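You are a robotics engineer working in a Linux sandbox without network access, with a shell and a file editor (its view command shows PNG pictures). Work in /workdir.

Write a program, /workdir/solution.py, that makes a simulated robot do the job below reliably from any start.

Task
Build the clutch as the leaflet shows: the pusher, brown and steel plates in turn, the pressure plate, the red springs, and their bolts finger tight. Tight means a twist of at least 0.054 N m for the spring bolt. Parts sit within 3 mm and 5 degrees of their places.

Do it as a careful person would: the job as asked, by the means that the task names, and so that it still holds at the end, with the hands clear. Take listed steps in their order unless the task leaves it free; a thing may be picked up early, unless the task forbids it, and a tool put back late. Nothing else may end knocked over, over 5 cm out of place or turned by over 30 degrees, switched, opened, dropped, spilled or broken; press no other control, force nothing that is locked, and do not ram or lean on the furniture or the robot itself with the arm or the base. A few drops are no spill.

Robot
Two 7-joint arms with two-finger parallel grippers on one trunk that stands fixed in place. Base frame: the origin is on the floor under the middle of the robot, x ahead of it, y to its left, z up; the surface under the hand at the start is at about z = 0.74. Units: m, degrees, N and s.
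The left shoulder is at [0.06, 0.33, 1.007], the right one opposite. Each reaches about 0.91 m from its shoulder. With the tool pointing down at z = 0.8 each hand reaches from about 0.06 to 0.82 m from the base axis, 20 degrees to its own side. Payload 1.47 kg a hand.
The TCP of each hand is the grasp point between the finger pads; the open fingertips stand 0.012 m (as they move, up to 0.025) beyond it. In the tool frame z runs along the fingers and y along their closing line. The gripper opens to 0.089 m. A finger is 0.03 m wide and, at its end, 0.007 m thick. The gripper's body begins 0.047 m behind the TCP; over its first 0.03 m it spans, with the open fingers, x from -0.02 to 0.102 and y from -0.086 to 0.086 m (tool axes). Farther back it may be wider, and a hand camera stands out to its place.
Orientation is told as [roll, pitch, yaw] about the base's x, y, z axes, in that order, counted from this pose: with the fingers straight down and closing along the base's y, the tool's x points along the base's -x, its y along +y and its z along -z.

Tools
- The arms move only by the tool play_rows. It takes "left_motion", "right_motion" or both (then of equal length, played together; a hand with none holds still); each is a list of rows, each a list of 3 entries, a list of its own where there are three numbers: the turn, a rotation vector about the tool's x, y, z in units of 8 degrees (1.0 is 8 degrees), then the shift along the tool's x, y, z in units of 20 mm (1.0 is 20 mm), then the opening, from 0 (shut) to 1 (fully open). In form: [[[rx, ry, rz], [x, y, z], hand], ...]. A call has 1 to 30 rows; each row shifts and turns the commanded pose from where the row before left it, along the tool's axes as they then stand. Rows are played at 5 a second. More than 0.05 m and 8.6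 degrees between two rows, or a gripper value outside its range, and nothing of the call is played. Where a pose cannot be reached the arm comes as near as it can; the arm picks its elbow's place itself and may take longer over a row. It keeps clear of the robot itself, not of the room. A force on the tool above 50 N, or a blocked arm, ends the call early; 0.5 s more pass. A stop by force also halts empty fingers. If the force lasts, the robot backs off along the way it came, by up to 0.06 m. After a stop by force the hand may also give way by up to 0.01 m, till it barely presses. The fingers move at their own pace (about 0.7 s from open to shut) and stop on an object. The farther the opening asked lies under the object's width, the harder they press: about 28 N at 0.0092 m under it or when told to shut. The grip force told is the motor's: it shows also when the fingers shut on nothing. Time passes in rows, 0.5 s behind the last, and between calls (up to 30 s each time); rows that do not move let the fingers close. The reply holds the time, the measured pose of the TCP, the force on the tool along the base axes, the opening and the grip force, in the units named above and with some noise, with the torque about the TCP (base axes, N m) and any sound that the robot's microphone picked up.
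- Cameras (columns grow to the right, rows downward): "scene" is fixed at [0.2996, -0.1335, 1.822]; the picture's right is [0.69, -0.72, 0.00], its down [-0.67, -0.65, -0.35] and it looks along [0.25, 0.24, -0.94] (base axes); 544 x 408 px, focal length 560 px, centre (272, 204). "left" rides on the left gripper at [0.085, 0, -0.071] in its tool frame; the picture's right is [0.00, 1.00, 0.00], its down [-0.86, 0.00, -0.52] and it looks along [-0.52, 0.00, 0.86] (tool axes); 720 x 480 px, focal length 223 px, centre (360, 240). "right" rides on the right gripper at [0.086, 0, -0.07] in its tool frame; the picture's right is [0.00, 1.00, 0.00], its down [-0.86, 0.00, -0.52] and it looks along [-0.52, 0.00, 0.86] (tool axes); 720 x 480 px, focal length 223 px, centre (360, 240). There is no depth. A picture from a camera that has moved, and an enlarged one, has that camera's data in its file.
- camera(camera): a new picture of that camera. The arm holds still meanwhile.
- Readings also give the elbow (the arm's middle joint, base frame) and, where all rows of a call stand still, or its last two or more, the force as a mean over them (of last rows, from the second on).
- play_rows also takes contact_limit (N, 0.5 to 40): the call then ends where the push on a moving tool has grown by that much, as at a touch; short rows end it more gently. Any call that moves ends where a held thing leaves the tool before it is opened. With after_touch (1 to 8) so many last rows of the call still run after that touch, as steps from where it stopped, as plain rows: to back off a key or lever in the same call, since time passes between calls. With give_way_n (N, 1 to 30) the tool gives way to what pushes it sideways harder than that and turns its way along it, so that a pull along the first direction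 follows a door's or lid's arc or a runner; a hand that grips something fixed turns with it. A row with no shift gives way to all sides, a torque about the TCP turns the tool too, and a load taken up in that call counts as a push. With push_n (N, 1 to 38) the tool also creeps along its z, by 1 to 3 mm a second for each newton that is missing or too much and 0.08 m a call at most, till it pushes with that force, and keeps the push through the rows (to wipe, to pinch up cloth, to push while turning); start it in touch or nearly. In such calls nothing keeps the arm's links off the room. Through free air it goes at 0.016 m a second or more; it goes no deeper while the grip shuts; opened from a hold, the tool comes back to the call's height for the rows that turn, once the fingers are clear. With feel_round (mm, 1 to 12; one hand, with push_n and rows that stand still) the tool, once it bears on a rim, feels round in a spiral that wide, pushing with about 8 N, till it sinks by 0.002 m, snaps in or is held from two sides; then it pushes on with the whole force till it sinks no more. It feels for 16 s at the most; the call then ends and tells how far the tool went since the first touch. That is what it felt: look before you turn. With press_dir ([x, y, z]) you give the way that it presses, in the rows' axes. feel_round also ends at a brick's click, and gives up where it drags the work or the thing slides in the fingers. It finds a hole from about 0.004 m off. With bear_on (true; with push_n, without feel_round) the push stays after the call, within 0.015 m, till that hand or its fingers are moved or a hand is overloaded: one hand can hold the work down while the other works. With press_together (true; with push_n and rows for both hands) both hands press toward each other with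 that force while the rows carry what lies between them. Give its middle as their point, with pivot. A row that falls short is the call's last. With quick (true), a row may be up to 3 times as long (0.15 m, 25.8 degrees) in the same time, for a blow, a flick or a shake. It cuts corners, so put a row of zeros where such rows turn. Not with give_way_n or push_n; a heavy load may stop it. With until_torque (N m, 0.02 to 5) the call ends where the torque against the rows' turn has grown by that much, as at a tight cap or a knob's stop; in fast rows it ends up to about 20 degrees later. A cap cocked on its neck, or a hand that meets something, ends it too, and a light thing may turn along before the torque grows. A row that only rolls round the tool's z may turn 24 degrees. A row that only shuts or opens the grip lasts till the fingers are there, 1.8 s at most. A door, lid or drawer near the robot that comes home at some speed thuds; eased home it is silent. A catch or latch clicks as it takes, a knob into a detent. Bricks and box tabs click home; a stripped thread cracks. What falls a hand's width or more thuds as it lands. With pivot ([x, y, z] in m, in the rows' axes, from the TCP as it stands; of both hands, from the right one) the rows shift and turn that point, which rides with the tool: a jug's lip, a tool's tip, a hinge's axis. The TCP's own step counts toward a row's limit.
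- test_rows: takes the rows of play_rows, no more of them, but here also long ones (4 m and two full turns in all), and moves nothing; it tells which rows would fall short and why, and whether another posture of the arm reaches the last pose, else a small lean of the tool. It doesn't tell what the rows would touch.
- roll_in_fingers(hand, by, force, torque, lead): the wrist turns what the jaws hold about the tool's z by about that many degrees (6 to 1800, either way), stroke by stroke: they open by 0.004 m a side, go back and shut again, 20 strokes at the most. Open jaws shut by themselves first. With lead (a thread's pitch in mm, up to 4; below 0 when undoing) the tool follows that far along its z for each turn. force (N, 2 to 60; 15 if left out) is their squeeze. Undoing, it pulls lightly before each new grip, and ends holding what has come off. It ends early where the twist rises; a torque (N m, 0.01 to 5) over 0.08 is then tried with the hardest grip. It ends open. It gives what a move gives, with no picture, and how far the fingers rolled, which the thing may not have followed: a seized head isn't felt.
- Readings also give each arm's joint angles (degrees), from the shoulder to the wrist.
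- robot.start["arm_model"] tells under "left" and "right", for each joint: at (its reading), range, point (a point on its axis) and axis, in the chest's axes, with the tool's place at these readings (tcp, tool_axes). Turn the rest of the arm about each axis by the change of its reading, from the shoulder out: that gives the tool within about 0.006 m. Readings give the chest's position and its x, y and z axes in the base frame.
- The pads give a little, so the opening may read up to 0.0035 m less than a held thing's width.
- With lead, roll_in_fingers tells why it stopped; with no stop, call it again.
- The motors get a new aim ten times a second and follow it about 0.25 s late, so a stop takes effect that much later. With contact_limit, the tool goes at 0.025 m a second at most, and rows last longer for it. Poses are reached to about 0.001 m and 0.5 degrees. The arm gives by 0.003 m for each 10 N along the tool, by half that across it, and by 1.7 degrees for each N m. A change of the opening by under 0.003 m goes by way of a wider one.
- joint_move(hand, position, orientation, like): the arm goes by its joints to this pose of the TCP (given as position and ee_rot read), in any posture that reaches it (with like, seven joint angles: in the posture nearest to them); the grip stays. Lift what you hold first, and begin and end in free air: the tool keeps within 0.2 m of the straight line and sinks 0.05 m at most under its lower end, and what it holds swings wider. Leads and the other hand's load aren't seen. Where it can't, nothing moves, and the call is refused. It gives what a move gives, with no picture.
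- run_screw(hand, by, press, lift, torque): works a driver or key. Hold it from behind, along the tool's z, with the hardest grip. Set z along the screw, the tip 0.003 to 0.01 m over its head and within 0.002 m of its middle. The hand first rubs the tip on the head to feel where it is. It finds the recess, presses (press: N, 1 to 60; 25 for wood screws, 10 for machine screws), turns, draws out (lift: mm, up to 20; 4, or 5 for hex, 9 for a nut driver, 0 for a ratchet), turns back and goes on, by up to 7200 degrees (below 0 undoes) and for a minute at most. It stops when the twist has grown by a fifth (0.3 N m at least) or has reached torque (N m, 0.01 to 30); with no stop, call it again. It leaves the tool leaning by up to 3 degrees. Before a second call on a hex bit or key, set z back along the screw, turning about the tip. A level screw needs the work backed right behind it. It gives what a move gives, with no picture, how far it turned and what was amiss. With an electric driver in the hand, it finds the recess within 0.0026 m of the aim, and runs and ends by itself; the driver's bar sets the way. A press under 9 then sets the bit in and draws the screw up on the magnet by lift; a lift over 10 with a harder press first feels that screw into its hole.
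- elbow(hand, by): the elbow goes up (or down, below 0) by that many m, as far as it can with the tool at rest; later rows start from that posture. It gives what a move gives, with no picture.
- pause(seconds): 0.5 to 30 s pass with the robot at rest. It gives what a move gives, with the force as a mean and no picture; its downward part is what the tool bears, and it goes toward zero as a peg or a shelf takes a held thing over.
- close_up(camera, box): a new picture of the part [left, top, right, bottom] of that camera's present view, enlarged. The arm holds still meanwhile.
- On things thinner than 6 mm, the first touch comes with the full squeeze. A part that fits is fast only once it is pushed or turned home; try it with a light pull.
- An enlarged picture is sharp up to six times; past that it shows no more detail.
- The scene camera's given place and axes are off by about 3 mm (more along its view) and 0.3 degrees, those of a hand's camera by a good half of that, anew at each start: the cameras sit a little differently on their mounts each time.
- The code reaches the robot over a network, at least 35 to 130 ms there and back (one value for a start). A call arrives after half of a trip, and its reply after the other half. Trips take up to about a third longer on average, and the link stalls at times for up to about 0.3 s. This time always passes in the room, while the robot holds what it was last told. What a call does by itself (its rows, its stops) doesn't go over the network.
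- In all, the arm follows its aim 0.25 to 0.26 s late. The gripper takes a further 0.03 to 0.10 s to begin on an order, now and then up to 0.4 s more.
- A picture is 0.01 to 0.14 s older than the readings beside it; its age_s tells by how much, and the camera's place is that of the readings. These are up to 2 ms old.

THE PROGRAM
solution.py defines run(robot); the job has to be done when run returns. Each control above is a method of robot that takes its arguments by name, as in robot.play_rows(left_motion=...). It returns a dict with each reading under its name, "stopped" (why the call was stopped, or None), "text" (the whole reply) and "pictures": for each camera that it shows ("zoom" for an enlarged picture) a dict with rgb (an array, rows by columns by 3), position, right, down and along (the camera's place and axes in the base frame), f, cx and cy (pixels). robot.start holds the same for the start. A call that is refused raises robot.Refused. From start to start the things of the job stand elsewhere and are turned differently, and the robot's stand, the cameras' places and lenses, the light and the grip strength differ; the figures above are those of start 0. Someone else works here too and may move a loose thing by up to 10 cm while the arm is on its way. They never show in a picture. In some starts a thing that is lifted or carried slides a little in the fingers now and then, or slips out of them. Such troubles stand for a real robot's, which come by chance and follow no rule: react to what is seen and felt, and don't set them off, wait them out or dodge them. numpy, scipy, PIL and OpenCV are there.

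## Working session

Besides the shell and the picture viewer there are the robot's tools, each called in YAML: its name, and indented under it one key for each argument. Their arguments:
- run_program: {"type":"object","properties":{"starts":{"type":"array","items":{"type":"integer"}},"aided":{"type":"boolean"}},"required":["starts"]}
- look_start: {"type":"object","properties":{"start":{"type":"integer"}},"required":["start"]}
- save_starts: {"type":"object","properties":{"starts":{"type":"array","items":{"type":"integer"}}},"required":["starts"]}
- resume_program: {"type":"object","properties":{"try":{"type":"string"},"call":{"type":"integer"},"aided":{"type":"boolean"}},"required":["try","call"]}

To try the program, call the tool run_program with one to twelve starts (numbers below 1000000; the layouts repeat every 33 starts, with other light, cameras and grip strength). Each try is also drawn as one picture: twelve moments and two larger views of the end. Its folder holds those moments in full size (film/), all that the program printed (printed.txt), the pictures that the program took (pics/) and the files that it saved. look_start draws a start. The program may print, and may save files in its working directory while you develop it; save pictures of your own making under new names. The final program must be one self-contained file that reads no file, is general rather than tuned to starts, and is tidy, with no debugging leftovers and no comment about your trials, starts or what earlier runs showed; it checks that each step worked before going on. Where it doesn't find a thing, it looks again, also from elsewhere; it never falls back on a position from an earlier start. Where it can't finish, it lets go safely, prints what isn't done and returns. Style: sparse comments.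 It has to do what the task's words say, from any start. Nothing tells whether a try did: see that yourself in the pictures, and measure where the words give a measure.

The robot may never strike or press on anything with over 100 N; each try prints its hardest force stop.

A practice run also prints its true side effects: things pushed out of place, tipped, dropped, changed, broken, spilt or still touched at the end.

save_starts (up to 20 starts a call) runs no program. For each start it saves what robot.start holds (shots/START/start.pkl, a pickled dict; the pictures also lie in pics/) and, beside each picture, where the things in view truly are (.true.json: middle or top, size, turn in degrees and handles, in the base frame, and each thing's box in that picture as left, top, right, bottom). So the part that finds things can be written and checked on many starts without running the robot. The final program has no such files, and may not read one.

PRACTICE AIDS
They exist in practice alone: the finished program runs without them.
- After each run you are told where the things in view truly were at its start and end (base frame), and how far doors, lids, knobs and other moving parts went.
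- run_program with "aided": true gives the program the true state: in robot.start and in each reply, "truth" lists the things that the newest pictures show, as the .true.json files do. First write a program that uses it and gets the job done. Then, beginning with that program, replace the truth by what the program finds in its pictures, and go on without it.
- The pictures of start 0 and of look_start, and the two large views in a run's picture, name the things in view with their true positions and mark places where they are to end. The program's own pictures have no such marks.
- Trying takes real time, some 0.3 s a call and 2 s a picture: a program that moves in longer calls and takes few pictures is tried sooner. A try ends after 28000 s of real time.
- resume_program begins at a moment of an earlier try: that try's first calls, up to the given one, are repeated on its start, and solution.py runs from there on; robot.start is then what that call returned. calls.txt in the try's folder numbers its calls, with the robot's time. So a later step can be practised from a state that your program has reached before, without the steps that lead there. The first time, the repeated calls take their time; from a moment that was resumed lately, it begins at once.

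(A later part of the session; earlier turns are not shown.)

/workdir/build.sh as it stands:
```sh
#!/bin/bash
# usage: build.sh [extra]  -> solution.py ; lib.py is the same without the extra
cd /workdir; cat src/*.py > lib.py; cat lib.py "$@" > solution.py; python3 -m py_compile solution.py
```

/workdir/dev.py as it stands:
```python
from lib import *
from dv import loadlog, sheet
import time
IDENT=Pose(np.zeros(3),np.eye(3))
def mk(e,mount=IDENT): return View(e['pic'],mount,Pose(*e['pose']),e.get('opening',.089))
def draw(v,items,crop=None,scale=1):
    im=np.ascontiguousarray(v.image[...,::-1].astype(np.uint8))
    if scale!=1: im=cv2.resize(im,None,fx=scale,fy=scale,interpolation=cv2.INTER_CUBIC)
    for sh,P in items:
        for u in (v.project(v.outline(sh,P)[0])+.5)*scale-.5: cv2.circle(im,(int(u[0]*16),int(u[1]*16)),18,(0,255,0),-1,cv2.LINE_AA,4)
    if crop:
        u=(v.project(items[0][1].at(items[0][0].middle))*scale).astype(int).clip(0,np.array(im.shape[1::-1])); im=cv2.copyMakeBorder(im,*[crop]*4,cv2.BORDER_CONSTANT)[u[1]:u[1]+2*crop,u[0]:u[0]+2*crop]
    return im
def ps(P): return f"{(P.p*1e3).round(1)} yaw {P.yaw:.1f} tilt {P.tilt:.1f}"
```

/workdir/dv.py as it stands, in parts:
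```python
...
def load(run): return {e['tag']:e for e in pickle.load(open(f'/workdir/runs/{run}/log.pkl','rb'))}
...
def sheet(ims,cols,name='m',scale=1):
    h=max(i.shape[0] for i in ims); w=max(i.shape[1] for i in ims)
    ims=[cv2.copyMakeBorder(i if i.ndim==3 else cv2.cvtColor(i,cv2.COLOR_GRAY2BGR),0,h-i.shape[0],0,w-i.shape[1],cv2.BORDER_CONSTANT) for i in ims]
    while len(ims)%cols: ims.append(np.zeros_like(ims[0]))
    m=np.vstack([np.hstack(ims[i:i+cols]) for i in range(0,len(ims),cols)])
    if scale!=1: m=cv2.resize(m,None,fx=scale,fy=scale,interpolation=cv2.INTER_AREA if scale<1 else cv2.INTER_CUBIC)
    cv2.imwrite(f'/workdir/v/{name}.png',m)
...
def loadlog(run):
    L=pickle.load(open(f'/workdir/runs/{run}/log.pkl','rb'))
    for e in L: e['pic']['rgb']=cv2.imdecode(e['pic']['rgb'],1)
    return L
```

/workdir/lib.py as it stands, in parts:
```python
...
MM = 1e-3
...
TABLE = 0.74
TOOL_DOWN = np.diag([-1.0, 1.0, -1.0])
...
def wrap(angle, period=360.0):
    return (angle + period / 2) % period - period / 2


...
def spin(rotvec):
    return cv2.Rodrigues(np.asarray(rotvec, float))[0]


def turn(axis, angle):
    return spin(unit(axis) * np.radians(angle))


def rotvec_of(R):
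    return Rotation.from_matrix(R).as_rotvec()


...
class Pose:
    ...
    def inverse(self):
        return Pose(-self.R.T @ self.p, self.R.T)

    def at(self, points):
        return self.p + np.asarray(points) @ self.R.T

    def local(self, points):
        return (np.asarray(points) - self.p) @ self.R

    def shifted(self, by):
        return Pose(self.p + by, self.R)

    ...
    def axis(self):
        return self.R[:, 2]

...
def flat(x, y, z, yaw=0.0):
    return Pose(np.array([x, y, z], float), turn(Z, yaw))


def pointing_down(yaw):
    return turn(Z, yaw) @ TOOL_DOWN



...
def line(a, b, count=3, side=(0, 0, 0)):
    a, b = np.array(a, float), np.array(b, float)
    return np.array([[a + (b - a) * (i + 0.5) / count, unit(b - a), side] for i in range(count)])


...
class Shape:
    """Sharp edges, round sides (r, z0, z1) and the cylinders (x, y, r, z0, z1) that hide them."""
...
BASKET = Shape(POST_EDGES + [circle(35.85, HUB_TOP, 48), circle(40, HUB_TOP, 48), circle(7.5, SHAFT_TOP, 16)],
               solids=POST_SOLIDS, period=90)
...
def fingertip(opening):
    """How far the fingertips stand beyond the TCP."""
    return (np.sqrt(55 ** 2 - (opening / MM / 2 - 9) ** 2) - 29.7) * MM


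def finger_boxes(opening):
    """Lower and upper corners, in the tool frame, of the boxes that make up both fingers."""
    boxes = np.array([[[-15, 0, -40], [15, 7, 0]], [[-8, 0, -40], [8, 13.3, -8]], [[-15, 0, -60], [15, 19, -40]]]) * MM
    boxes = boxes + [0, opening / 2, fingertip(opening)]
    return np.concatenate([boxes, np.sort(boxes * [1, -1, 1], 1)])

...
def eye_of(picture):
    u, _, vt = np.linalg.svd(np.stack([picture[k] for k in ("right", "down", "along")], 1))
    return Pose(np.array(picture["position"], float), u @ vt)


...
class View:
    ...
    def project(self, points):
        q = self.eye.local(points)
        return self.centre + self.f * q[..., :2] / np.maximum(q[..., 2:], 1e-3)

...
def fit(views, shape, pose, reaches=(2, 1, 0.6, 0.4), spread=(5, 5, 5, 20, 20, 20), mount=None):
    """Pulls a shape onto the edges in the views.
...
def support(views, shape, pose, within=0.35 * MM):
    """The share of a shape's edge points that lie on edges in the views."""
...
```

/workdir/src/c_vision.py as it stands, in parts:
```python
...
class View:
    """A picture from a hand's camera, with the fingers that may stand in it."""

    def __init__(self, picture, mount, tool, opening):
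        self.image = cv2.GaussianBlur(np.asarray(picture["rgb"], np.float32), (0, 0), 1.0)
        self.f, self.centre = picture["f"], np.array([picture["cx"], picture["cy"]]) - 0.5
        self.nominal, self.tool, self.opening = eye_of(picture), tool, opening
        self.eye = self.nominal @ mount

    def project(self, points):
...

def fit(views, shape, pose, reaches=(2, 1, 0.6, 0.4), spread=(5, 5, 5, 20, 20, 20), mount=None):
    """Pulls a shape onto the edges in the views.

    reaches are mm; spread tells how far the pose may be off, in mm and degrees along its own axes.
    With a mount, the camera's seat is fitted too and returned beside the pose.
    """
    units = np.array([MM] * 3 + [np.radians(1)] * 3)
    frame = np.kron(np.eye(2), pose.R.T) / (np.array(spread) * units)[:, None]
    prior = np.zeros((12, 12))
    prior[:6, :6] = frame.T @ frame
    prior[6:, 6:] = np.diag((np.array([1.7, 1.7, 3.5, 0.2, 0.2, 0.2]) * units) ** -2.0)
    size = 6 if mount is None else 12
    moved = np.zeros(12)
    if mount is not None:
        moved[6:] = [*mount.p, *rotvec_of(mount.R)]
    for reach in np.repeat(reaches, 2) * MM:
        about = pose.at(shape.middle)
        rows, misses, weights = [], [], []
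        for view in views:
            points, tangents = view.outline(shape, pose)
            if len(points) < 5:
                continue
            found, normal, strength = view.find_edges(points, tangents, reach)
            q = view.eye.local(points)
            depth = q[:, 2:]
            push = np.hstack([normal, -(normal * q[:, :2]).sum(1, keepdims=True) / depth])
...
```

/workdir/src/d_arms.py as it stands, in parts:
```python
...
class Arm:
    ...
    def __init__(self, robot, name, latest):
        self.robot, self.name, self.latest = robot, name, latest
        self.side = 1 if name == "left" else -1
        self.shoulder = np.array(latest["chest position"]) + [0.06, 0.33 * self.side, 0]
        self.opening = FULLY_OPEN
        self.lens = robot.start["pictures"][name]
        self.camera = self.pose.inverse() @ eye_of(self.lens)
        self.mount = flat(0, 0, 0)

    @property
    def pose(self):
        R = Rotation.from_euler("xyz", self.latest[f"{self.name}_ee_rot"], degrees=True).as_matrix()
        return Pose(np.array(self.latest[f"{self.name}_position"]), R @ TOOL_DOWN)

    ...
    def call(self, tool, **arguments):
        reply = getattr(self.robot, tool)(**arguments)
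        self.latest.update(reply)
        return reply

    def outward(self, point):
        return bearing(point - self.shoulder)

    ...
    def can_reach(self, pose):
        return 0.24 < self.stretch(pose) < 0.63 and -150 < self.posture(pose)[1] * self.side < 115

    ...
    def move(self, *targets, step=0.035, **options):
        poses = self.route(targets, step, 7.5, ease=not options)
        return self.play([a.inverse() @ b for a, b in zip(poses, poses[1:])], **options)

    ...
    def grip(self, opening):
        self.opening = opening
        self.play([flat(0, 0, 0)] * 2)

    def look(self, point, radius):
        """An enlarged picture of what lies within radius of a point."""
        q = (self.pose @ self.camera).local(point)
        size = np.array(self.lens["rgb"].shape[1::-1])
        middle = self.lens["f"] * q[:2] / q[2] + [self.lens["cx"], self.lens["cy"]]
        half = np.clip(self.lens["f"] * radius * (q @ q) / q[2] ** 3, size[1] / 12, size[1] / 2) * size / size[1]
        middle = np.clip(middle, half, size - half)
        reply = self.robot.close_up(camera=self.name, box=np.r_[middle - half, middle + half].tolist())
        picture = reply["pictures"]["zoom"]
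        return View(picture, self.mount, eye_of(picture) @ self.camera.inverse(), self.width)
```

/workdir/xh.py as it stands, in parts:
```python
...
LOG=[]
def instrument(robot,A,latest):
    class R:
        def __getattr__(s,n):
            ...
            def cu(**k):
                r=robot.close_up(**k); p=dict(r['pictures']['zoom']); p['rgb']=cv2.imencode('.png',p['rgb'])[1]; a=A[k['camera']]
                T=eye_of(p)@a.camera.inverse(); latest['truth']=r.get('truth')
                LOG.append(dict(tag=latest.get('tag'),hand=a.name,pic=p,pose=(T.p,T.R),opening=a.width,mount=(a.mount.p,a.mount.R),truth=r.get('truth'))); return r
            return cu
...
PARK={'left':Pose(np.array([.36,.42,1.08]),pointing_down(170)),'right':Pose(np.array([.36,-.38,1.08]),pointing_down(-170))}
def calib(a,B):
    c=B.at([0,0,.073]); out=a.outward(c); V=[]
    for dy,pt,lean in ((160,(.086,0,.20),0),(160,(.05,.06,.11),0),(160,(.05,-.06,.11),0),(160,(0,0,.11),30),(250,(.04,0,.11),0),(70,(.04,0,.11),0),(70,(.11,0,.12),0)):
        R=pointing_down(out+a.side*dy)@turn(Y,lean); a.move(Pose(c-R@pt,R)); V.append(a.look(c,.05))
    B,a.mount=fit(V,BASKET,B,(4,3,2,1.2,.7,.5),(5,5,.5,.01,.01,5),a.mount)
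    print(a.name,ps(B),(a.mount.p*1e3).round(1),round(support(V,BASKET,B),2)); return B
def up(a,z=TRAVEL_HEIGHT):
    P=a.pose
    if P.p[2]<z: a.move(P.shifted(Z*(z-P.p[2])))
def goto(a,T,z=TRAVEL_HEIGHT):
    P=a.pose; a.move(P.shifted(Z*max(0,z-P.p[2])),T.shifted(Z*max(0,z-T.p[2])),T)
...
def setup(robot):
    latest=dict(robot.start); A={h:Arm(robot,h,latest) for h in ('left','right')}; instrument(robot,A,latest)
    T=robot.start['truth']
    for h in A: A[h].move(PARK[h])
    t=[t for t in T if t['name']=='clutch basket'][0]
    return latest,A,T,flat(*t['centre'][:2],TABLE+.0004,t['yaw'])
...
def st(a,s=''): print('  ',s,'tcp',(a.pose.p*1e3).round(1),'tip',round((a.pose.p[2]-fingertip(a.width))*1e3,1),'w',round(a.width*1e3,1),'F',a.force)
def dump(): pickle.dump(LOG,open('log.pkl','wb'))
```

run_program:
  starts: [0,14,31]
  aided: true

```text
start 0: the program ran to its end; ended at 335 s after 273 calls; force stops 0; side effects: none; picture: runs/014_start0/film.png
truly, at the start (base frame, m): clutch basket middle [0.465, 0.119, 0.788], turned 180.0 degrees; friction plate middle [0.421, 0.454, 0.761], turned -69.0 degrees; friction plate middle [0.472, 0.324, 0.761], turned -60.0 degrees; friction plate middle [0.552, 0.505, 0.761], turned -83.0 degrees; friction plate middle [0.603, 0.374, 0.761], turned -64.0 degrees; steel plate middle [0.504, -0.086, 0.761], turned -81.0 degrees; steel plate middle [0.51, -0.226, 0.761], turned -92.0 degrees; steel plate middle [0.644, -0.08, 0.761], turned -76.0 degrees; pressure plate middle [0.65, -0.22, 0.771], turned -78.0 degrees; clutch pusher middle [0.758, 0.352, 0.751], turned -86.0 degrees; clutch spring middle [0.582, 0.091, 0.753], turned 64.0 degrees; clutch spring middle [0.676, 0.036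, 0.761], turned 126.0 degrees; clutch spring middle [0.757, -0.027, 0.753], turned 117.0 degrees; clutch spring middle [0.585, 0.038, 0.753], turned 5.0 degrees; spring bolt middle [0.702, 0.071, 0.758], turned -115.0 degrees; spring bolt middle [0.698, 0.18, 0.76], turned -160.0 degrees
truly, at the end (base frame, m): clutch basket middle [0.465, 0.119, 0.788], turned 180.0 degrees; friction plate middle [0.421, 0.454, 0.761], turned -69.0 degrees; friction plate middle [0.472, 0.324, 0.761], turned -60.0 degrees; friction plate middle [0.552, 0.505, 0.761], turned -83.0 degrees; friction plate middle [0.603, 0.374, 0.761], turned -64.0 degrees; steel plate middle [0.504, -0.086, 0.761], turned -81.0 degrees; steel plate middle [0.51, -0.226, 0.761], turned -92.0 degrees; steel plate middle [0.644, -0.08, 0.761], turned -76.0 degrees; pressure plate middle [0.65, -0.22, 0.771], turned -78.0 degrees; clutch pusher middle [0.758, 0.352, 0.751], turned -86.0 degrees; clutch spring middle [0.582, 0.091, 0.753], turned 64.0 degrees; clutch spring middle [0.676, 0.036, 0.761], turned 126.0 degrees; clutch spring middle [0.757, -0.027, 0.753], turned 117.0 degrees; clutch spring middle [0.585, 0.038, 0.753], turned 5.0 degrees; spring bolt middle [0.702, 0.071, 0.758], turned -115.0 degrees; spring bolt middle [0.698, 0.18, 0.76], turned -160.0 degrees
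right [464.6 118.8 740.4] yaw 179.9 tilt 0.0 [0.4 2.4 2.8] 0.82
   post top tcp [446.3 100.7 860.7] tip 836.1 w 0.0 F [-0.2 -0.2  0.7]
left [464.3 119.4 740.4] yaw -180.0 tilt 0.0 [ 1.2 -0.7 -3.4] 0.8
   post top tcp [446.  101.2 860.8] tip 836.2 w 0.1 F [0.4 0.1 0. ]
9 [464.1 119.3 740.4] yaw -179.9 tilt 0.0 [(831, 20.5, 0, np.float64(8.7)), (824, 20.4, 0, np.float64(8.8)), (818, 20.5, 0, np.float64(9.0)), (812, 18.7, 0, np.float64(9.0)), (806, 16.1, 0, np.float64(8.7)), (800, 15.4, 0, np.float64(8.7))]
11 [464.1 119.3 740.4] yaw 179.9 tilt 0.0 [(831, 20.8, 0, np.float64(11.2)), (824, 19.8, 0, np.float64(11.3)), (818, 20.2, 0, np.float64(11.3)), (812, 18.7, 0, np.float64(11.2)), (806, 16.1, 0, np.float64(11.3)), (800, 15.3, 0, np.float64(11.3))]
13 [464.  119.3 740.4] yaw 180.0 tilt 0.0 [(831, 20.7, 0, np.float64(12.8)), (824, 20.2, 0, np.float64(12.9)), (818, 19.9, 0, np.float64(12.8)), (812, 18.5, 0, np.float64(12.8)), (806, 16.1, 0, np.float64(12.8)), (800, 15.0, 0, np.float64(12.9))]
15 [464.2 119.2 740.4] yaw 179.9 tilt 0.0 [(831, 21.4, 0, np.float64(15.0)), (824, 20.9, 0, np.float64(15.0)), (818, 20.2, 0, np.float64(14.9)), (812, 18.6, 0, np.float64(14.8)), (806, 16.4, 0, np.float64(14.7)), (800, 16.1, 0, np.float64(14.9))]

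start 14: the program ran to its end; ended at 124 s after 87 calls; force stops 0; side effects: none; picture: runs/014_start14/film.png
truly, at the start (base frame, m): clutch basket middle [0.528, 0.06, 0.788], turned -90.0 degrees; friction plate middle [0.523, 0.385, 0.761], turned -90.0 degrees; friction plate middle [0.523, 0.245, 0.761], turned -81.0 degrees; friction plate middle [0.663, 0.385, 0.761], turned -104.0 degrees; friction plate middle [0.663, 0.245, 0.761], turned -85.0 degrees; steel plate middle [0.543, -0.126, 0.761], turned -80.0 degrees; steel plate middle [0.551, -0.266, 0.761], turned -91.0 degrees; steel plate middle [0.683, -0.119, 0.761], turned -75.0 degrees; pressure plate middle [0.691, -0.258, 0.771], turned -77.0 degrees; clutch pusher middle [0.761, 0.353, 0.751], turned 121.0 degrees; clutch spring middle [0.767, 0.308, 0.753], turned -75.0 degrees; clutch spring middle [0.408, 0.107, 0.753], turned -98.0 degrees; clutch spring middle [0.615, 0.085, 0.753], turned 41.0 degrees; clutch spring middle [0.622, 0.138, 0.753], turned 97.0 degrees; spring bolt middle [0.427, 0.191, 0.752], turned -50.0 degrees; spring bolt middle [0.678, 0.079, 0.76], turned -10.0 degrees
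truly, at the end (base frame, m): clutch basket middle [0.528, 0.06, 0.788], turned -90.0 degrees; friction plate middle [0.523, 0.385, 0.761], turned -90.0 degrees; friction plate middle [0.523, 0.245, 0.761], turned -81.0 degrees; friction plate middle [0.663, 0.385, 0.761], turned -104.0 degrees; friction plate middle [0.663, 0.245, 0.761], turned -85.0 degrees; steel plate middle [0.543, -0.126, 0.761], turned -80.0 degrees; steel plate middle [0.551, -0.266, 0.761], turned -91.0 degrees; steel plate middle [0.683, -0.119, 0.761], turned -75.0 degrees; pressure plate middle [0.691, -0.258, 0.771], turned -77.0 degrees; clutch pusher middle [0.761, 0.353, 0.751], turned 121.0 degrees; clutch spring middle [0.767, 0.308, 0.753], turned -75.0 degrees; clutch spring middle [0.408, 0.107, 0.753], turned -98.0 degrees; clutch spring middle [0.615, 0.085, 0.753], turned 42.0 degrees; clutch spring middle [0.622, 0.138, 0.753], turned 97.0 degrees; spring bolt middle [0.427, 0.191, 0.752], turned -50.0 degrees; spring bolt middle [0.678, 0.079, 0.76], turned -10.0 degrees
right [527.4  60.9 740.5] yaw -90.1 tilt 0.0 [0.6 1.9 1.7] 0.78
   post top tcp [545.2  42.9 860.8] tip 836.2 w 0.0 F [0.2 0.5 1.1]
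left [527.9  61.5 740.6] yaw -90.0 tilt 0.0 [-0.3 -0.2  2. ] 0.88
   post top tcp [545.7  43.5 860.8] tip 836.2 w 0.1 F [ 0.3 -0.1  0.1]

start 31: the program ran to its end; ended at 123 s after 86 calls; force stops 0; side effects: none; picture: runs/014_start31/film.png
truly, at the start (base frame, m): clutch basket middle [0.528, 0.06, 0.788], turned -90.0 degrees; friction plate middle [0.523, 0.385, 0.761], turned -90.0 degrees; friction plate middle [0.523, 0.245, 0.761], turned -81.0 degrees; friction plate middle [0.663, 0.385, 0.761], turned -104.0 degrees; friction plate middle [0.663, 0.245, 0.761], turned -85.0 degrees; steel plate middle [0.519, -0.135, 0.761], turned -83.0 degrees; steel plate middle [0.521, -0.275, 0.761], turned -94.0 degrees; steel plate middle [0.659, -0.133, 0.761], turned -78.0 degrees; pressure plate middle [0.661, -0.273, 0.771], turned -80.0 degrees; clutch pusher middle [0.755, 0.096, 0.747], turned 3.0 degrees; clutch spring middle [0.78, 0.302, 0.753], turned -12.0 degrees; clutch spring middle [0.787, -0.184, 0.753], turned 53.0 degrees; clutch spring middle [0.671, 0.052, 0.761], turned 85.0 degrees; clutch spring middle [0.642, 0.012, 0.761], turned -49.0 degrees; spring bolt middle [0.659, 0.112, 0.76], turned -22.0 degrees; spring bolt middle [0.426, 0.156, 0.752], turned 12.0 degrees
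truly, at the end (base frame, m): clutch basket middle [0.528, 0.06, 0.788], turned -90.0 degrees; friction plate middle [0.523, 0.385, 0.761], turned -90.0 degrees; friction plate middle [0.523, 0.245, 0.761], turned -81.0 degrees; friction plate middle [0.663, 0.385, 0.761], turned -104.0 degrees; friction plate middle [0.663, 0.245, 0.761], turned -85.0 degrees; steel plate middle [0.519, -0.135, 0.761], turned -83.0 degrees; steel plate middle [0.521, -0.275, 0.761], turned -94.0 degrees; steel plate middle [0.659, -0.133, 0.761], turned -78.0 degrees; pressure plate middle [0.661, -0.273, 0.771], turned -80.0 degrees; clutch pusher middle [0.755, 0.096, 0.747], turned 3.0 degrees; clutch spring middle [0.78, 0.302, 0.753], turned -12.0 degrees; clutch spring middle [0.787, -0.184, 0.753], turned 53.0 degrees; clutch spring middle [0.671, 0.052, 0.761], turned 85.0 degrees; clutch spring middle [0.642, 0.012, 0.761], turned -49.0 degrees; spring bolt middle [0.659, 0.112, 0.76], turned -22.0 degrees; spring bolt middle [0.426, 0.156, 0.752], turned 12.0 degrees
right [528.4  59.9 740.8] yaw -90.0 tilt 0.0 [-1.4 -0.5 -3.3] 0.75
   post top tcp [546.9  41.7 860.6] tip 836.0 w 0.0 F [0.1 0.  0. ]
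left [527.8  59.1 740.5] yaw -89.9 tilt 0.0 [-1.1  0.6  0.7] 0.78
   post top tcp [546.4  41.6 860.8] tip 836.2 w 0.0 F [ 0.   0.9 -0.3]
```

```bash
cd /workdir; cat > t8.py <<'E'
from dev import *
ims=[]
for r,h in (('014_start0','left'),('014_start14','left')):
    L=[e for e in loadlog(r) if e['tag']=='fingers' and e['hand']==h]
    for e in (L[0],L[2],L[3]):
        v=mk(e,Pose(*e['mount'])); im=np.ascontiguousarray((255*(v.image[...,::-1]/255)**.6).astype(np.uint8)); w=e['opening']
        for b in finger_boxes(w)[[0,1,3,4]]:
            C=np.array(list(itertools.product(*b.T)))
            for i,j in itertools.combinations(range(8),2):
                if bin(i^j).count('1')==1 and C[i,0]>0 and C[j,0]>0:
                    u=v.project(v.tool.at(C[[i,j]])); cv2.line(im,tuple((u[0]*16).astype(int)),tuple((u[1]*16).astype(int)),(0,255,0),1,cv2.LINE_AA,4)
        ims.append(im)
sheet(ims,3,'b',.85)
E
python3 t8.py
```

```text
(no output)
```

View /workdir/v/b.png

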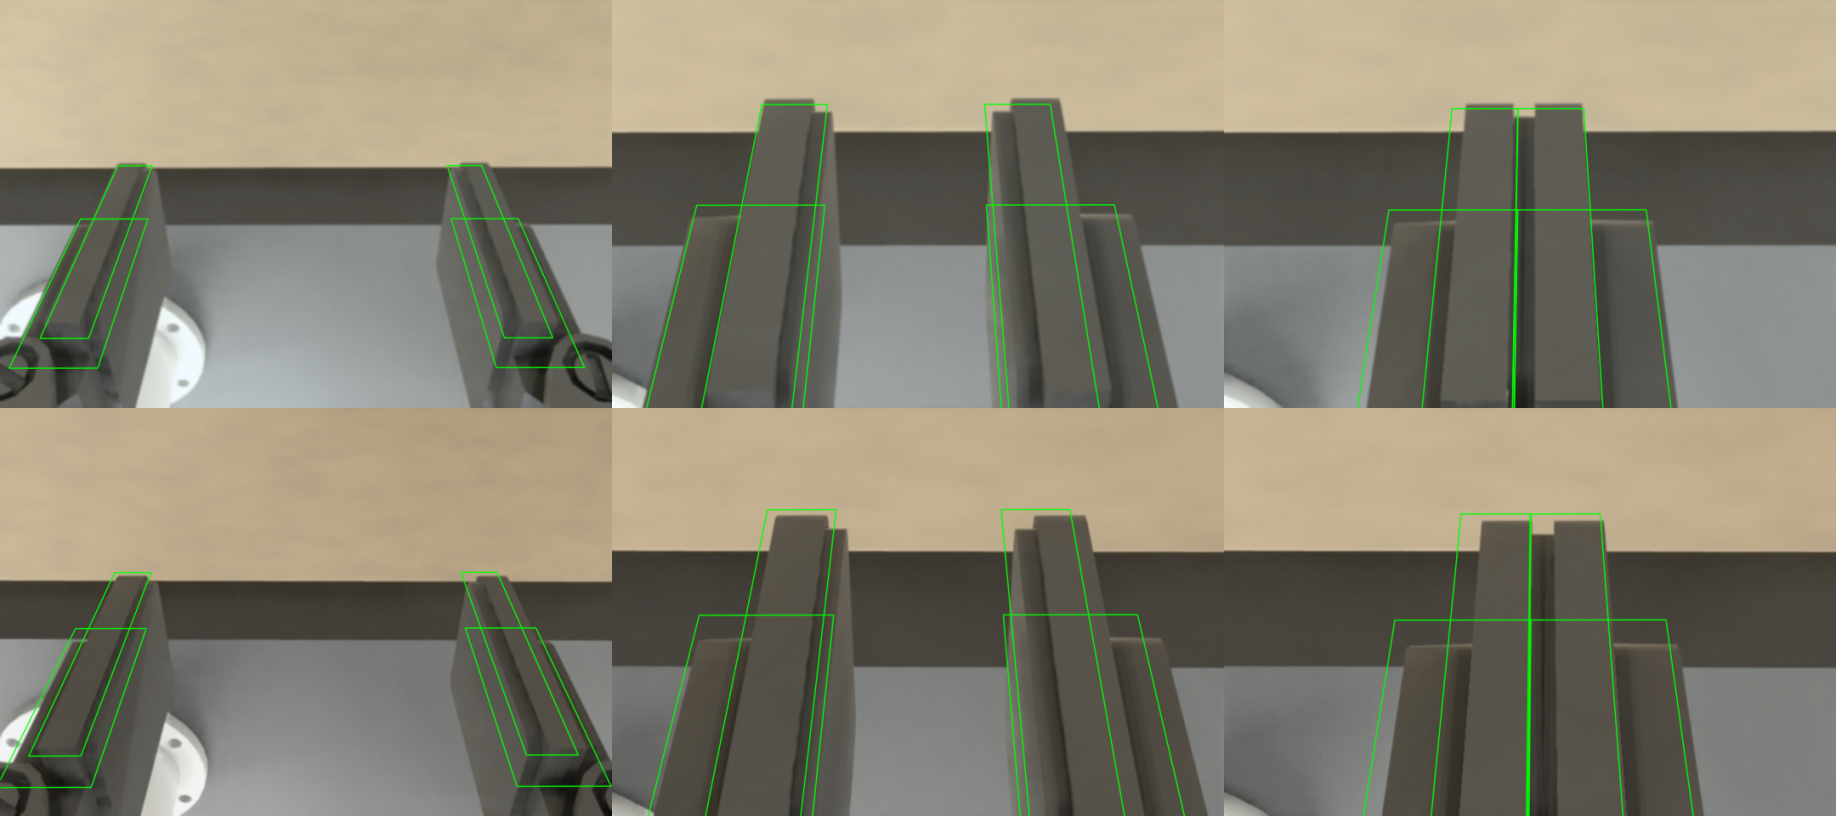

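```bash
cd /workdir; cat > t9.py <<'E'
from dev import *
from scipy.optimize import least_squares
def fing(w,d):
    h=w/MM/2; t=fingertip(w)/MM; E=[]
    for s in (1,-1):
        f=lambda x,y,z:(x,s*(h+y),t+z)
        E+=[line(f(15,2,d['tip']),f(15,6,d['tip']),6),line(f(15,d['out'],-5),f(15,d['out'],-15),6),line(f(8,9.5,d['bar']),f(8,12.5,d['bar']),4),line(f(8,d['bo'],-12),f(8,d['bo'],-26),6)]
    return np.concatenate(E)*np.array([MM,1,1])[:,None]
d=dict(tip=0,out=6.5,bar=-9.5,bo=13.3)
for r in ('014_start0','014_start14','014_start31'):
    LL=loadlog(r)
    for h in ('left','right'):
        E=[e for e in LL if e['tag']=='basket' and e['hand']==h]; F=[e for e in LL if e['tag']=='fingers' and e['hand']==h]
        t=[t for e in E for t in e['truth'] if t['name']=='clutch basket'][0]
        for tilt in (.01,2):
            V=[mk(e) for e in E]; P,m=fit(V,BASKET,flat(*t['centre'][:2],TABLE+.0004,t['yaw']),(4,3,2,1.2,.7,.5),(5,5,.5,tilt,tilt,5),IDENT)
            out=[]
            for e in F[2:]:
                v=mk(e,m); sh=Shape([fing(e['opening'],d)*np.array([1e3,1,1])[:,None]]); tool=v.tool; v.tool=flat(9,9,9)
                Q=fit([v],sh,tool,(2,1.5,1,.5),(3,3,.01,.01,.01,.01)); out.append((tool.local(Q.p)*1e3).round(2)[:2].tolist()+[round(support([v],sh,Q),2)])
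            print(r[9:],h[0],(P.p*1e3).round(1),np.degrees(P.axis[:2]).round(2),round(support(V,BASKET,P),2),(m.p*1e3).round(1),np.degrees(rotvec_of(m.R)).round(2),out)
E
python3 t9.py
```

```text
0 l [464.3 119.4 740.4] [-0. -0.] 0.8 [ 1.2 -0.7 -3.4] [0.07 0.03 0.01] [[0.74, -0.17, 0.49], [0.6, 0.71, 0.62], [0.74, -0.01, 0.5]]
0 l [464.5 119.5 740.4] [-0.21 -0.04] 0.81 [ 1.4 -0.6 -3.3] [ 0.08 -0.01  0.01] [[0.72, -0.1, 0.51], [0.58, 0.78, 0.62], [0.72, 0.05, 0.5]]
0 r [464.6 118.8 740.4] [-0. -0.] 0.82 [0.4 2.4 2.8] [-0.05 -0.03 -0.04] [[0.06, -1.19, 0.47], [-0.1, -0.29, 0.66], [0.06, -1.23, 0.47]]
0 r [464.6 118.8 740.4] [-0.06 -0.02] 0.82 [0.4 2.4 2.9] [-0.05 -0.02 -0.03] [[0.06, -1.21, 0.47], [-0.1, -0.3, 0.66], [0.06, -1.25, 0.47]]
14 l [527.9  61.5 740.6] [-0. -0.] 0.88 [-0.3 -0.2  2. ] [-0.13  0.15 -0.02] [[-0.69, 0.26, 0.49], [-0.87, 1.17, 0.62], [-0.69, 0.27, 0.49]]
14 l [527.9  61.5 740.6] [-0.03 -0.02] 0.88 [-0.3 -0.2  2. ] [-0.13  0.14 -0.02] [[-0.69, 0.27, 0.49], [-0.87, 1.19, 0.63], [-0.69, 0.28, 0.49]]
14 r [527.4  60.9 740.5] [-0. -0.] 0.78 [0.6 1.9 1.7] [-0.02  0.17  0.13] [[-0.05, 1.11, 0.51], [-0.17, 0.16, 0.61], [-0.05, 1.01, 0.53]]
14 r [527.5  61.  740.4] [-0.11 -0.11] 0.79 [0.5 2.  1.7] [0.   0.19 0.13] [[-0.06, 1.08, 0.51], [-0.19, 0.13, 0.61], [-0.07, 0.99, 0.53]]
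31 l [527.8  59.1 740.5] [ 0. -0.] 0.78 [-1.1  0.6  0.7] [-0.11  0.    0.11] [[-0.14, -0.46, 0.49], [-0.29, -1.12, 0.53], [-0.14, -0.41, 0.49]]
31 l [527.7  59.1 740.5] [ 0.03 -0.01] 0.78 [-1.1  0.6  0.7] [-0.11  0.01  0.11] [[-0.14, -0.47, 0.49], [-0.28, -1.13, 0.53], [-0.14, -0.42, 0.49]]
31 r [528.4  59.9 740.8] [-0. -0.] 0.75 [-1.4 -0.5 -3.3] [0.14 0.19 0.07] [[-1.63, 0.06, 0.49], [-1.78, -0.97, 0.55], [-1.63, 0.0, 0.51]]
31 r [528.7  59.9 740.8] [-0.19 -0.04] 0.76 [-1.5 -0.4 -3.2] [0.16 0.22 0.08] [[-1.65, -0.01, 0.49], [-1.81, -1.03, 0.54], [-1.65, -0.06, 0.51]]
```

```bash
cd /workdir; cat > t10.py <<'E'
from dev import *
import pickle
np.set_printoptions(precision=2,suppress=True,linewidth=150)
for r,s in (('011_start0',0),('011_start31',31)):
    LL=loadlog(r); st=pickle.load(open(f'shots/{s}/start.pkl','rb'))
    for h in ('left','right'):
        T=Pose(np.array(st[h+'_position']),Rotation.from_euler('xyz',st[h+'_ee_rot'],degrees=True).as_matrix()@TOOL_DOWN); c0=T.inverse()@eye_of(st['pictures'][h])
        print(r,h,'start',c0.p*1e3)
        for i,e in enumerate([e for e in LL if e['hand']==h]):
            if i in (3,8,11,12,13,14,15):
                T=Pose(*e['pose']); c=T.inverse()@eye_of(e['pic']); print('   ',i,round(wrap(T.yaw-180)),c.p*1e3,np.degrees(rotvec_of(c0.R.T@c.R)))
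E
python3 t10.py
```

```text
011_start0 left start [ 86.1   0.4 -69.8]
    3 132 [ 84.3    0.42 -69.9 ] [-0.02 -0.07 -0.03]
    8 132 [ 83.97   0.4  -70.53] [-0.03 -0.13  0.02]
    11 -137 [ 84.39  -0.85 -70.15] [ 0.05 -0.12  0.05]
    12 177 [ 84.03  -0.29 -69.71] [-0.02 -0.11 -0.08]
    13 87 [ 84.85   1.18 -69.95] [-0.03 -0.11 -0.04]
    14 43 [ 85.62   1.06 -70.15] [-0.01 -0.01 -0.02]
    15 7 [ 85.73   0.53 -69.9 ] [-0.    0.01 -0.02]
011_start0 right start [ 86.   -0.5 -70.1]
    3 -112 [ 84.93  -0.5  -69.95] [ 0.06 -0.06 -0.04]
    8 -112 [ 84.7   -0.73 -70.04] [ 0.02 -0.03  0.01]
    11 158 [ 85.09   0.6  -69.85] [-0.05 -0.13  0.01]
    12 -157 [ 84.61   0.43 -70.  ] [ 0.04 -0.14  0.05]
    13 -67 [ 85.24  -0.27 -70.05] [ 0.11 -0.05  0.06]
    14 -22 [ 86.12  -0.83 -70.05] [-0.   -0.04  0.05]
    15 13 [ 86.06  -0.14 -70.15] [-0.04 -0.04  0.08]
011_start31 left start [ 85.1  -1.5 -69.6]
    3 130 [ 86.19   0.57 -69.6 ] [-0.18 -0.05  0.08]
    8 130 [ 85.37   1.08 -69.46] [-0.24 -0.08 -0.01]
    11 -140 [ 84.46   1.02 -69.65] [-0.08 -0.12 -0.02]
    12 175 [ 85.09   0.95 -69.15] [-0.24 -0.15 -0.1 ]
    13 85 [ 86.18  -0.46 -69.7 ] [-0.13  0.08 -0.02]
    14 40 [ 85.54  -1.44 -69.6 ] [-0.05  0.03  0.03]
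    15 5 [ 84.84  -1.16 -69.3 ] [0.02 0.01 0.13]
011_start31 right start [ 84.2  -0.5 -70.2]
    3 -120 [ 84.94   0.8  -70.05] [-0.05 -0.11 -0.09]
    8 -120 [ 84.98   0.98 -70.45] [-0.03 -0.15 -0.03]
    11 150 [ 85.89   0.03 -70.2 ] [-0.12 -0.01  0.06]
    12 -165 [ 86.08   0.8  -70.45] [-0.14 -0.08  0.02]
    13 -75 [ 84.13   1.   -70.36] [ 0.06 -0.11  0.05]
    14 -30 [ 84.4    0.06 -69.85] [ 0.05 -0.09  0.01]
    15 5 [ 84.42  -0.29 -70.2 ] [ 0.02 -0.03  0.08]
```

```bash
cd /workdir; python3 - <<'E'
s=open('src/c_vision.py').read()
s=s.replace("def __init__(self, picture, mount, tool, opening):","def __init__(self, picture, tool, camera, opening):")
s=s.replace('''        self.nominal, self.tool, self.opening = eye_of(picture), tool, opening
        self.eye = self.nominal @ mount
''','''        self.tool, self.eye, self.opening = tool, tool @ camera, opening
''')
s=s.replace("20, 20, 20), mount=None):","20, 20, 20), camera=None):")
s=s.replace("With a mount, the camera's seat is fitted too and returned beside the pose.","Given the camera's seat on the tool, that is fitted too and returned beside the pose.")
s=s.replace("size = 6 if mount is None else 12","size = 6 if camera is None else 12")
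s=s.replace('''    if mount is not None:
        moved[6:] = [*mount.p, *rotvec_of(mount.R)]
''','')
s=s.replace('''        if mount is not None:
            mount = mount @ Pose(step[6:9], spin(step[9:]))
            for view in views:
                view.eye = view.nominal @ mount
    return pose if mount is None else (pose, mount)''','''        if camera is not None:
            camera = camera @ Pose(step[6:9], spin(step[9:]))
            for view in views:
                view.eye = view.tool @ camera
    return pose if camera is None else (pose, camera)''')
s=s.replace("[1.7, 1.7, 3.5, 0.2, 0.2, 0.2]","[2, 2, 3.5, 0.25, 0.25, 0.25]")
open('src/c_vision.py','w').write(s)
s=open('src/d_arms.py').read()
s=s.replace("        self.mount = flat(0, 0, 0)\n","")
s=s.replace('''        picture = reply["pictures"]["zoom"]
        return View(picture, self.mount, eye_of(picture) @ self.camera.inverse(), self.width)''','''        return View(reply["pictures"]["zoom"], self.pose, self.camera, self.width)''')
open('src/d_arms.py','w').write(s)
s=open('xh.py').read()
s=s.replace("T=eye_of(p)@a.camera.inverse();","T=a.pose;").replace("mount=(a.mount.p,a.mount.R)","camera=(a.camera.p,a.camera.R)").replace("B,a.mount=fit","B,a.camera=fit").replace(",a.mount)",",a.camera)").replace("a.mount.p*","a.camera.p*")
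s=s.replace("(5,5,.5,.01,.01,5)","(5,5,.7,.01,.01,5)")
open('xh.py','w').write(s)
s=open('dev.py').read()
s=s.replace("def mk(e,mount=IDENT): return View(e['pic'],mount,Pose(*e['pose']),e.get('opening',.089))",
"""def mk(e,mount=None):
    T=Pose(*e['pose'])
    cam=Pose(*e['camera']) if 'camera' in e and mount is None else mount if 'camera' in e else T.inverse()@eye_of(e['pic'])@(mount or IDENT)
    return View(e['pic'],T,cam,e.get('opening',.089))""")
open('dev.py','w').write(s)
E
cat > exp4.py <<'E'
def run(robot):
    try: go(robot)
    finally: dump()
def go(robot):
    latest,A,T,B0=setup(robot)
    for h in ('right','left'):
        a=A[h]; latest['tag']='basket'; B=calib(a,B0); latest['tag']='fingers'
        goto(a,Pose(np.array([.42,a.side*.3,.93]),pointing_down(180)))
        for w in (.06,.017):
            a.grip(w); a.call('pause',seconds=.5); a.look(a.pose.at([.01,0,.015]),w/2+.008)
        a.grip(.03); latest['tag']='small'
        for t in [t for t in T if t['size'][0]<.05 and (t['centre'][1]>0)==(h=='left')][:3]:
            c=np.array(t['centre']); out=a.outward(c); n=len(LOG)
            for lean in (0,10,20,30):
                R=pointing_down(out+180)@turn(Y,lean); P=[Pose(c-R@s,R) for s in ((.02,.09,.12),(.11,0,.13),(.02,-.09,.12))]
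                if all(a.can_reach(q) for q in P): break
            for q in P: goto(a,q.shifted(Z*max(0,.885-q.p[2])),.885); a.look(c,.025)
            for e in LOG[n:]: e['thing']=t
        if h=='right': up(a); a.move(PARK[h])
E
./build.sh xh.py exp4.py
```

```text
(no output)
```

run_program:
  starts: [0,14,31,21]
  aided: true

```text
start 0: the program ran to its end; ended at 118 s after 72 calls; force stops 0; side effects: none; picture: runs/015_start0/film.png
truly, at the start (base frame, m): clutch basket middle [0.465, 0.119, 0.788], turned 180.0 degrees; friction plate middle [0.421, 0.454, 0.761], turned -69.0 degrees; friction plate middle [0.472, 0.324, 0.761], turned -60.0 degrees; friction plate middle [0.552, 0.505, 0.761], turned -83.0 degrees; friction plate middle [0.603, 0.374, 0.761], turned -64.0 degrees; steel plate middle [0.504, -0.086, 0.761], turned -81.0 degrees; steel plate middle [0.51, -0.226, 0.761], turned -92.0 degrees; steel plate middle [0.644, -0.08, 0.761], turned -76.0 degrees; pressure plate middle [0.65, -0.22, 0.771], turned -78.0 degrees; clutch pusher middle [0.758, 0.352, 0.751], turned -86.0 degrees; clutch spring middle [0.582, 0.091, 0.753], turned 64.0 degrees; clutch spring middle [0.676, 0.036, 0.761], turned 126.0 degrees; clutch spring middle [0.757, -0.027, 0.753], turned 117.0 degrees; clutch spring middle [0.585, 0.038, 0.753], turned 5.0 degrees; spring bolt middle [0.702, 0.071, 0.758], turned -115.0 degrees; spring bolt middle [0.698, 0.18, 0.76], turned -160.0 degrees
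truly, at the end (base frame, m): clutch basket middle [0.465, 0.119, 0.788], turned 180.0 degrees; friction plate middle [0.421, 0.454, 0.761], turned -69.0 degrees; friction plate middle [0.472, 0.324, 0.761], turned -60.0 degrees; friction plate middle [0.552, 0.505, 0.761], turned -83.0 degrees; friction plate middle [0.603, 0.374, 0.761], turned -64.0 degrees; steel plate middle [0.504, -0.086, 0.761], turned -81.0 degrees; steel plate middle [0.51, -0.226, 0.761], turned -92.0 degrees; steel plate middle [0.644, -0.08, 0.761], turned -76.0 degrees; pressure plate middle [0.65, -0.22, 0.771], turned -78.0 degrees; clutch pusher middle [0.758, 0.352, 0.751], turned -86.0 degrees; clutch spring middle [0.582, 0.091, 0.753], turned 64.0 degrees; clutch spring middle [0.676, 0.036, 0.761], turned 126.0 degrees; clutch spring middle [0.585, 0.038, 0.753], turned 5.0 degrees; spring bolt middle [0.702, 0.071, 0.758], turned -115.0 degrees; spring bolt middle [0.698, 0.18, 0.76], turned -160.0 degrees; spring bolt middle [0.59, 0.132, 0.752], turned -3.0 degrees
right [465.1 119.  741.2] yaw 180.0 tilt 0.0 [ 81.9   0.1 -69.7] 0.74
left [465.2 118.9 741.4] yaw -180.0 tilt 0.0 [ 87.2   1.4 -74.1] 0.75

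start 14: the program ran to its end; ended at 107 s after 65 calls; force stops 0; side effects: none; picture: runs/015_start14/film.png
truly, at the start (base frame, m): clutch basket middle [0.528, 0.06, 0.788], turned -90.0 degrees; friction plate middle [0.523, 0.385, 0.761], turned -90.0 degrees; friction plate middle [0.523, 0.245, 0.761], turned -81.0 degrees; friction plate middle [0.663, 0.385, 0.761], turned -104.0 degrees; friction plate middle [0.663, 0.245, 0.761], turned -85.0 degrees; steel plate middle [0.543, -0.126, 0.761], turned -80.0 degrees; steel plate middle [0.551, -0.266, 0.761], turned -91.0 degrees; steel plate middle [0.683, -0.119, 0.761], turned -75.0 degrees; pressure plate middle [0.691, -0.258, 0.771], turned -77.0 degrees; clutch pusher middle [0.761, 0.353, 0.751], turned 121.0 degrees; clutch spring middle [0.767, 0.308, 0.753], turned -75.0 degrees; clutch spring middle [0.408, 0.107, 0.753], turned -98.0 degrees; clutch spring middle [0.615, 0.085, 0.753], turned 41.0 degrees; clutch spring middle [0.622, 0.138, 0.753], turned 97.0 degrees; spring bolt middle [0.427, 0.191, 0.752], turned -50.0 degrees; spring bolt middle [0.678, 0.079, 0.76], turned -10.0 degrees
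truly, at the end (base frame, m): clutch basket middle [0.528, 0.06, 0.788], turned -90.0 degrees; friction plate middle [0.523, 0.385, 0.761], turned -90.0 degrees; friction plate middle [0.523, 0.245, 0.761], turned -81.0 degrees; friction plate middle [0.663, 0.385, 0.761], turned -104.0 degrees; friction plate middle [0.663, 0.245, 0.761], turned -85.0 degrees; steel plate middle [0.543, -0.126, 0.761], turned -80.0 degrees; steel plate middle [0.551, -0.266, 0.761], turned -91.0 degrees; steel plate middle [0.683, -0.119, 0.761], turned -75.0 degrees; pressure plate middle [0.691, -0.258, 0.771], turned -77.0 degrees; clutch pusher middle [0.761, 0.353, 0.751], turned 121.0 degrees; clutch spring middle [0.767, 0.308, 0.753], turned -75.0 degrees; clutch spring middle [0.408, 0.107, 0.753], turned -98.0 degrees; clutch spring middle [0.615, 0.085, 0.753], turned 41.0 degrees; clutch spring middle [0.622, 0.138, 0.753], turned 97.0 degrees; spring bolt middle [0.427, 0.191, 0.752], turned -50.0 degrees; spring bolt middle [0.678, 0.079, 0.76], turned -10.0 degrees
right [528.   60.2 741. ] yaw -90.0 tilt 0.0 [ 82.4   0.5 -70.7] 0.86
left [528.1  60.1 740.7] yaw -90.1 tilt 0.0 [ 84.4   0.3 -68.2] 0.85

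start 31: the program ran to its end; ended at 118 s after 72 calls; force stops 0; side effects: none; picture: runs/015_start31/film.png
truly, at the start (base frame, m): clutch basket middle [0.528, 0.06, 0.788], turned -90.0 degrees; friction plate middle [0.523, 0.385, 0.761], turned -90.0 degrees; friction plate middle [0.523, 0.245, 0.761], turned -81.0 degrees; friction plate middle [0.663, 0.385, 0.761], turned -104.0 degrees; friction plate middle [0.663, 0.245, 0.761], turned -85.0 degrees; steel plate middle [0.519, -0.135, 0.761], turned -83.0 degrees; steel plate middle [0.521, -0.275, 0.761], turned -94.0 degrees; steel plate middle [0.659, -0.133, 0.761], turned -78.0 degrees; pressure plate middle [0.661, -0.273, 0.771], turned -80.0 degrees; clutch pusher middle [0.755, 0.096, 0.747], turned 3.0 degrees; clutch spring middle [0.78, 0.302, 0.753], turned -12.0 degrees; clutch spring middle [0.787, -0.184, 0.753], turned 53.0 degrees; clutch spring middle [0.671, 0.052, 0.761], turned 85.0 degrees; clutch spring middle [0.642, 0.012, 0.761], turned -49.0 degrees; spring bolt middle [0.659, 0.112, 0.76], turned -22.0 degrees; spring bolt middle [0.426, 0.156, 0.752], turned 12.0 degrees
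truly, at the end (base frame, m): clutch basket middle [0.528, 0.06, 0.788], turned -90.0 degrees; friction plate middle [0.523, 0.385, 0.761], turned -90.0 degrees; friction plate middle [0.523, 0.245, 0.761], turned -81.0 degrees; friction plate middle [0.663, 0.385, 0.761], turned -104.0 degrees; friction plate middle [0.663, 0.245, 0.761], turned -85.0 degrees; steel plate middle [0.519, -0.135, 0.761], turned -83.0 degrees; steel plate middle [0.521, -0.275, 0.761], turned -94.0 degrees; steel plate middle [0.659, -0.133, 0.761], turned -78.0 degrees; pressure plate middle [0.661, -0.273, 0.771], turned -80.0 degrees; clutch spring middle [0.78, 0.302, 0.753], turned -12.0 degrees; clutch spring middle [0.787, -0.184, 0.753], turned 53.0 degrees; clutch spring middle [0.671, 0.052, 0.761], turned 85.0 degrees; clutch spring middle [0.642, 0.012, 0.761], turned -49.0 degrees; spring bolt middle [0.659, 0.112, 0.76], turned -22.0 degrees; spring bolt middle [0.426, 0.156, 0.752], turned 12.0 degrees; spring bolt middle [0.779, 0.025, 0.752], turned 62.0 degrees
right [528.   60.2 741.1] yaw -89.9 tilt 0.0 [ 87.8  -0.5 -73.1] 0.8
left [527.9  60.2 741.3] yaw -90.0 tilt 0.0 [ 84.1  -1.3 -70.4] 0.78

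start 21: the program ran to its end; ended at 139 s after 84 calls; force stops 0; side effects: none; picture: runs/015_start21/film.png
truly, at the start (base frame, m): clutch basket middle [0.52, -0.068, 0.788], turned 0.0 degrees; friction plate middle [0.523, 0.285, 0.761], turned -90.0 degrees; friction plate middle [0.523, 0.145, 0.761], turned -81.0 degrees; friction plate middle [0.663, 0.285, 0.761], turned -104.0 degrees; friction plate middle [0.663, 0.145, 0.761], turned -85.0 degrees; steel plate middle [0.503, -0.229, 0.761], turned -86.0 degrees; steel plate middle [0.495, -0.369, 0.761], turned -97.0 degrees; steel plate middle [0.643, -0.238, 0.761], turned -81.0 degrees; pressure plate middle [0.635, -0.377, 0.771], turned -83.0 degrees; clutch pusher middle [0.768, -0.062, 0.75], turned 16.0 degrees; clutch spring middle [0.356, 0.165, 0.753], turned -174.0 degrees; clutch spring middle [0.669, -0.032, 0.761], turned 91.0 degrees; clutch spring middle [0.382, -0.056, 0.753], turned 15.0 degrees; clutch spring middle [0.353, 0.049, 0.753], turned -145.0 degrees; spring bolt middle [0.764, 0.253, 0.752], turned 141.0 degrees; spring bolt middle [0.755, 0.181, 0.752], turned 94.0 degrees
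truly, at the end (base frame, m): clutch basket middle [0.52, -0.068, 0.788], turned 0.0 degrees; friction plate middle [0.523, 0.285, 0.761], turned -90.0 degrees; friction plate middle [0.523, 0.145, 0.761], turned -81.0 degrees; friction plate middle [0.663, 0.285, 0.761], turned -104.0 degrees; friction plate middle [0.663, 0.145, 0.761], turned -85.0 degrees; steel plate middle [0.503, -0.229, 0.761], turned -86.0 degrees; steel plate middle [0.495, -0.369, 0.761], turned -97.0 degrees; steel plate middle [0.643, -0.238, 0.761], turned -81.0 degrees; pressure plate middle [0.635, -0.377, 0.771], turned -83.0 degrees; clutch pusher middle [0.768, -0.062, 0.75], turned 16.0 degrees; clutch spring middle [0.356, 0.165, 0.753], turned -174.0 degrees; clutch spring middle [0.669, -0.032, 0.761], turned 91.0 degrees; clutch spring middle [0.382, -0.056, 0.753], turned 15.0 degrees; clutch spring middle [0.353, 0.049, 0.753], turned -145.0 degrees; spring bolt middle [0.764, 0.253, 0.752], turned 141.0 degrees; spring bolt middle [0.755, 0.181, 0.752], turned 94.0 degrees
right [520.  -67.7 741. ] yaw -0.5 tilt 0.0 [ 85.1   0.4 -69.4] 0.75
left [520.  -67.8 741. ] yaw -0.3 tilt 0.0 [ 85.8   0.7 -72.3] 0.82
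```

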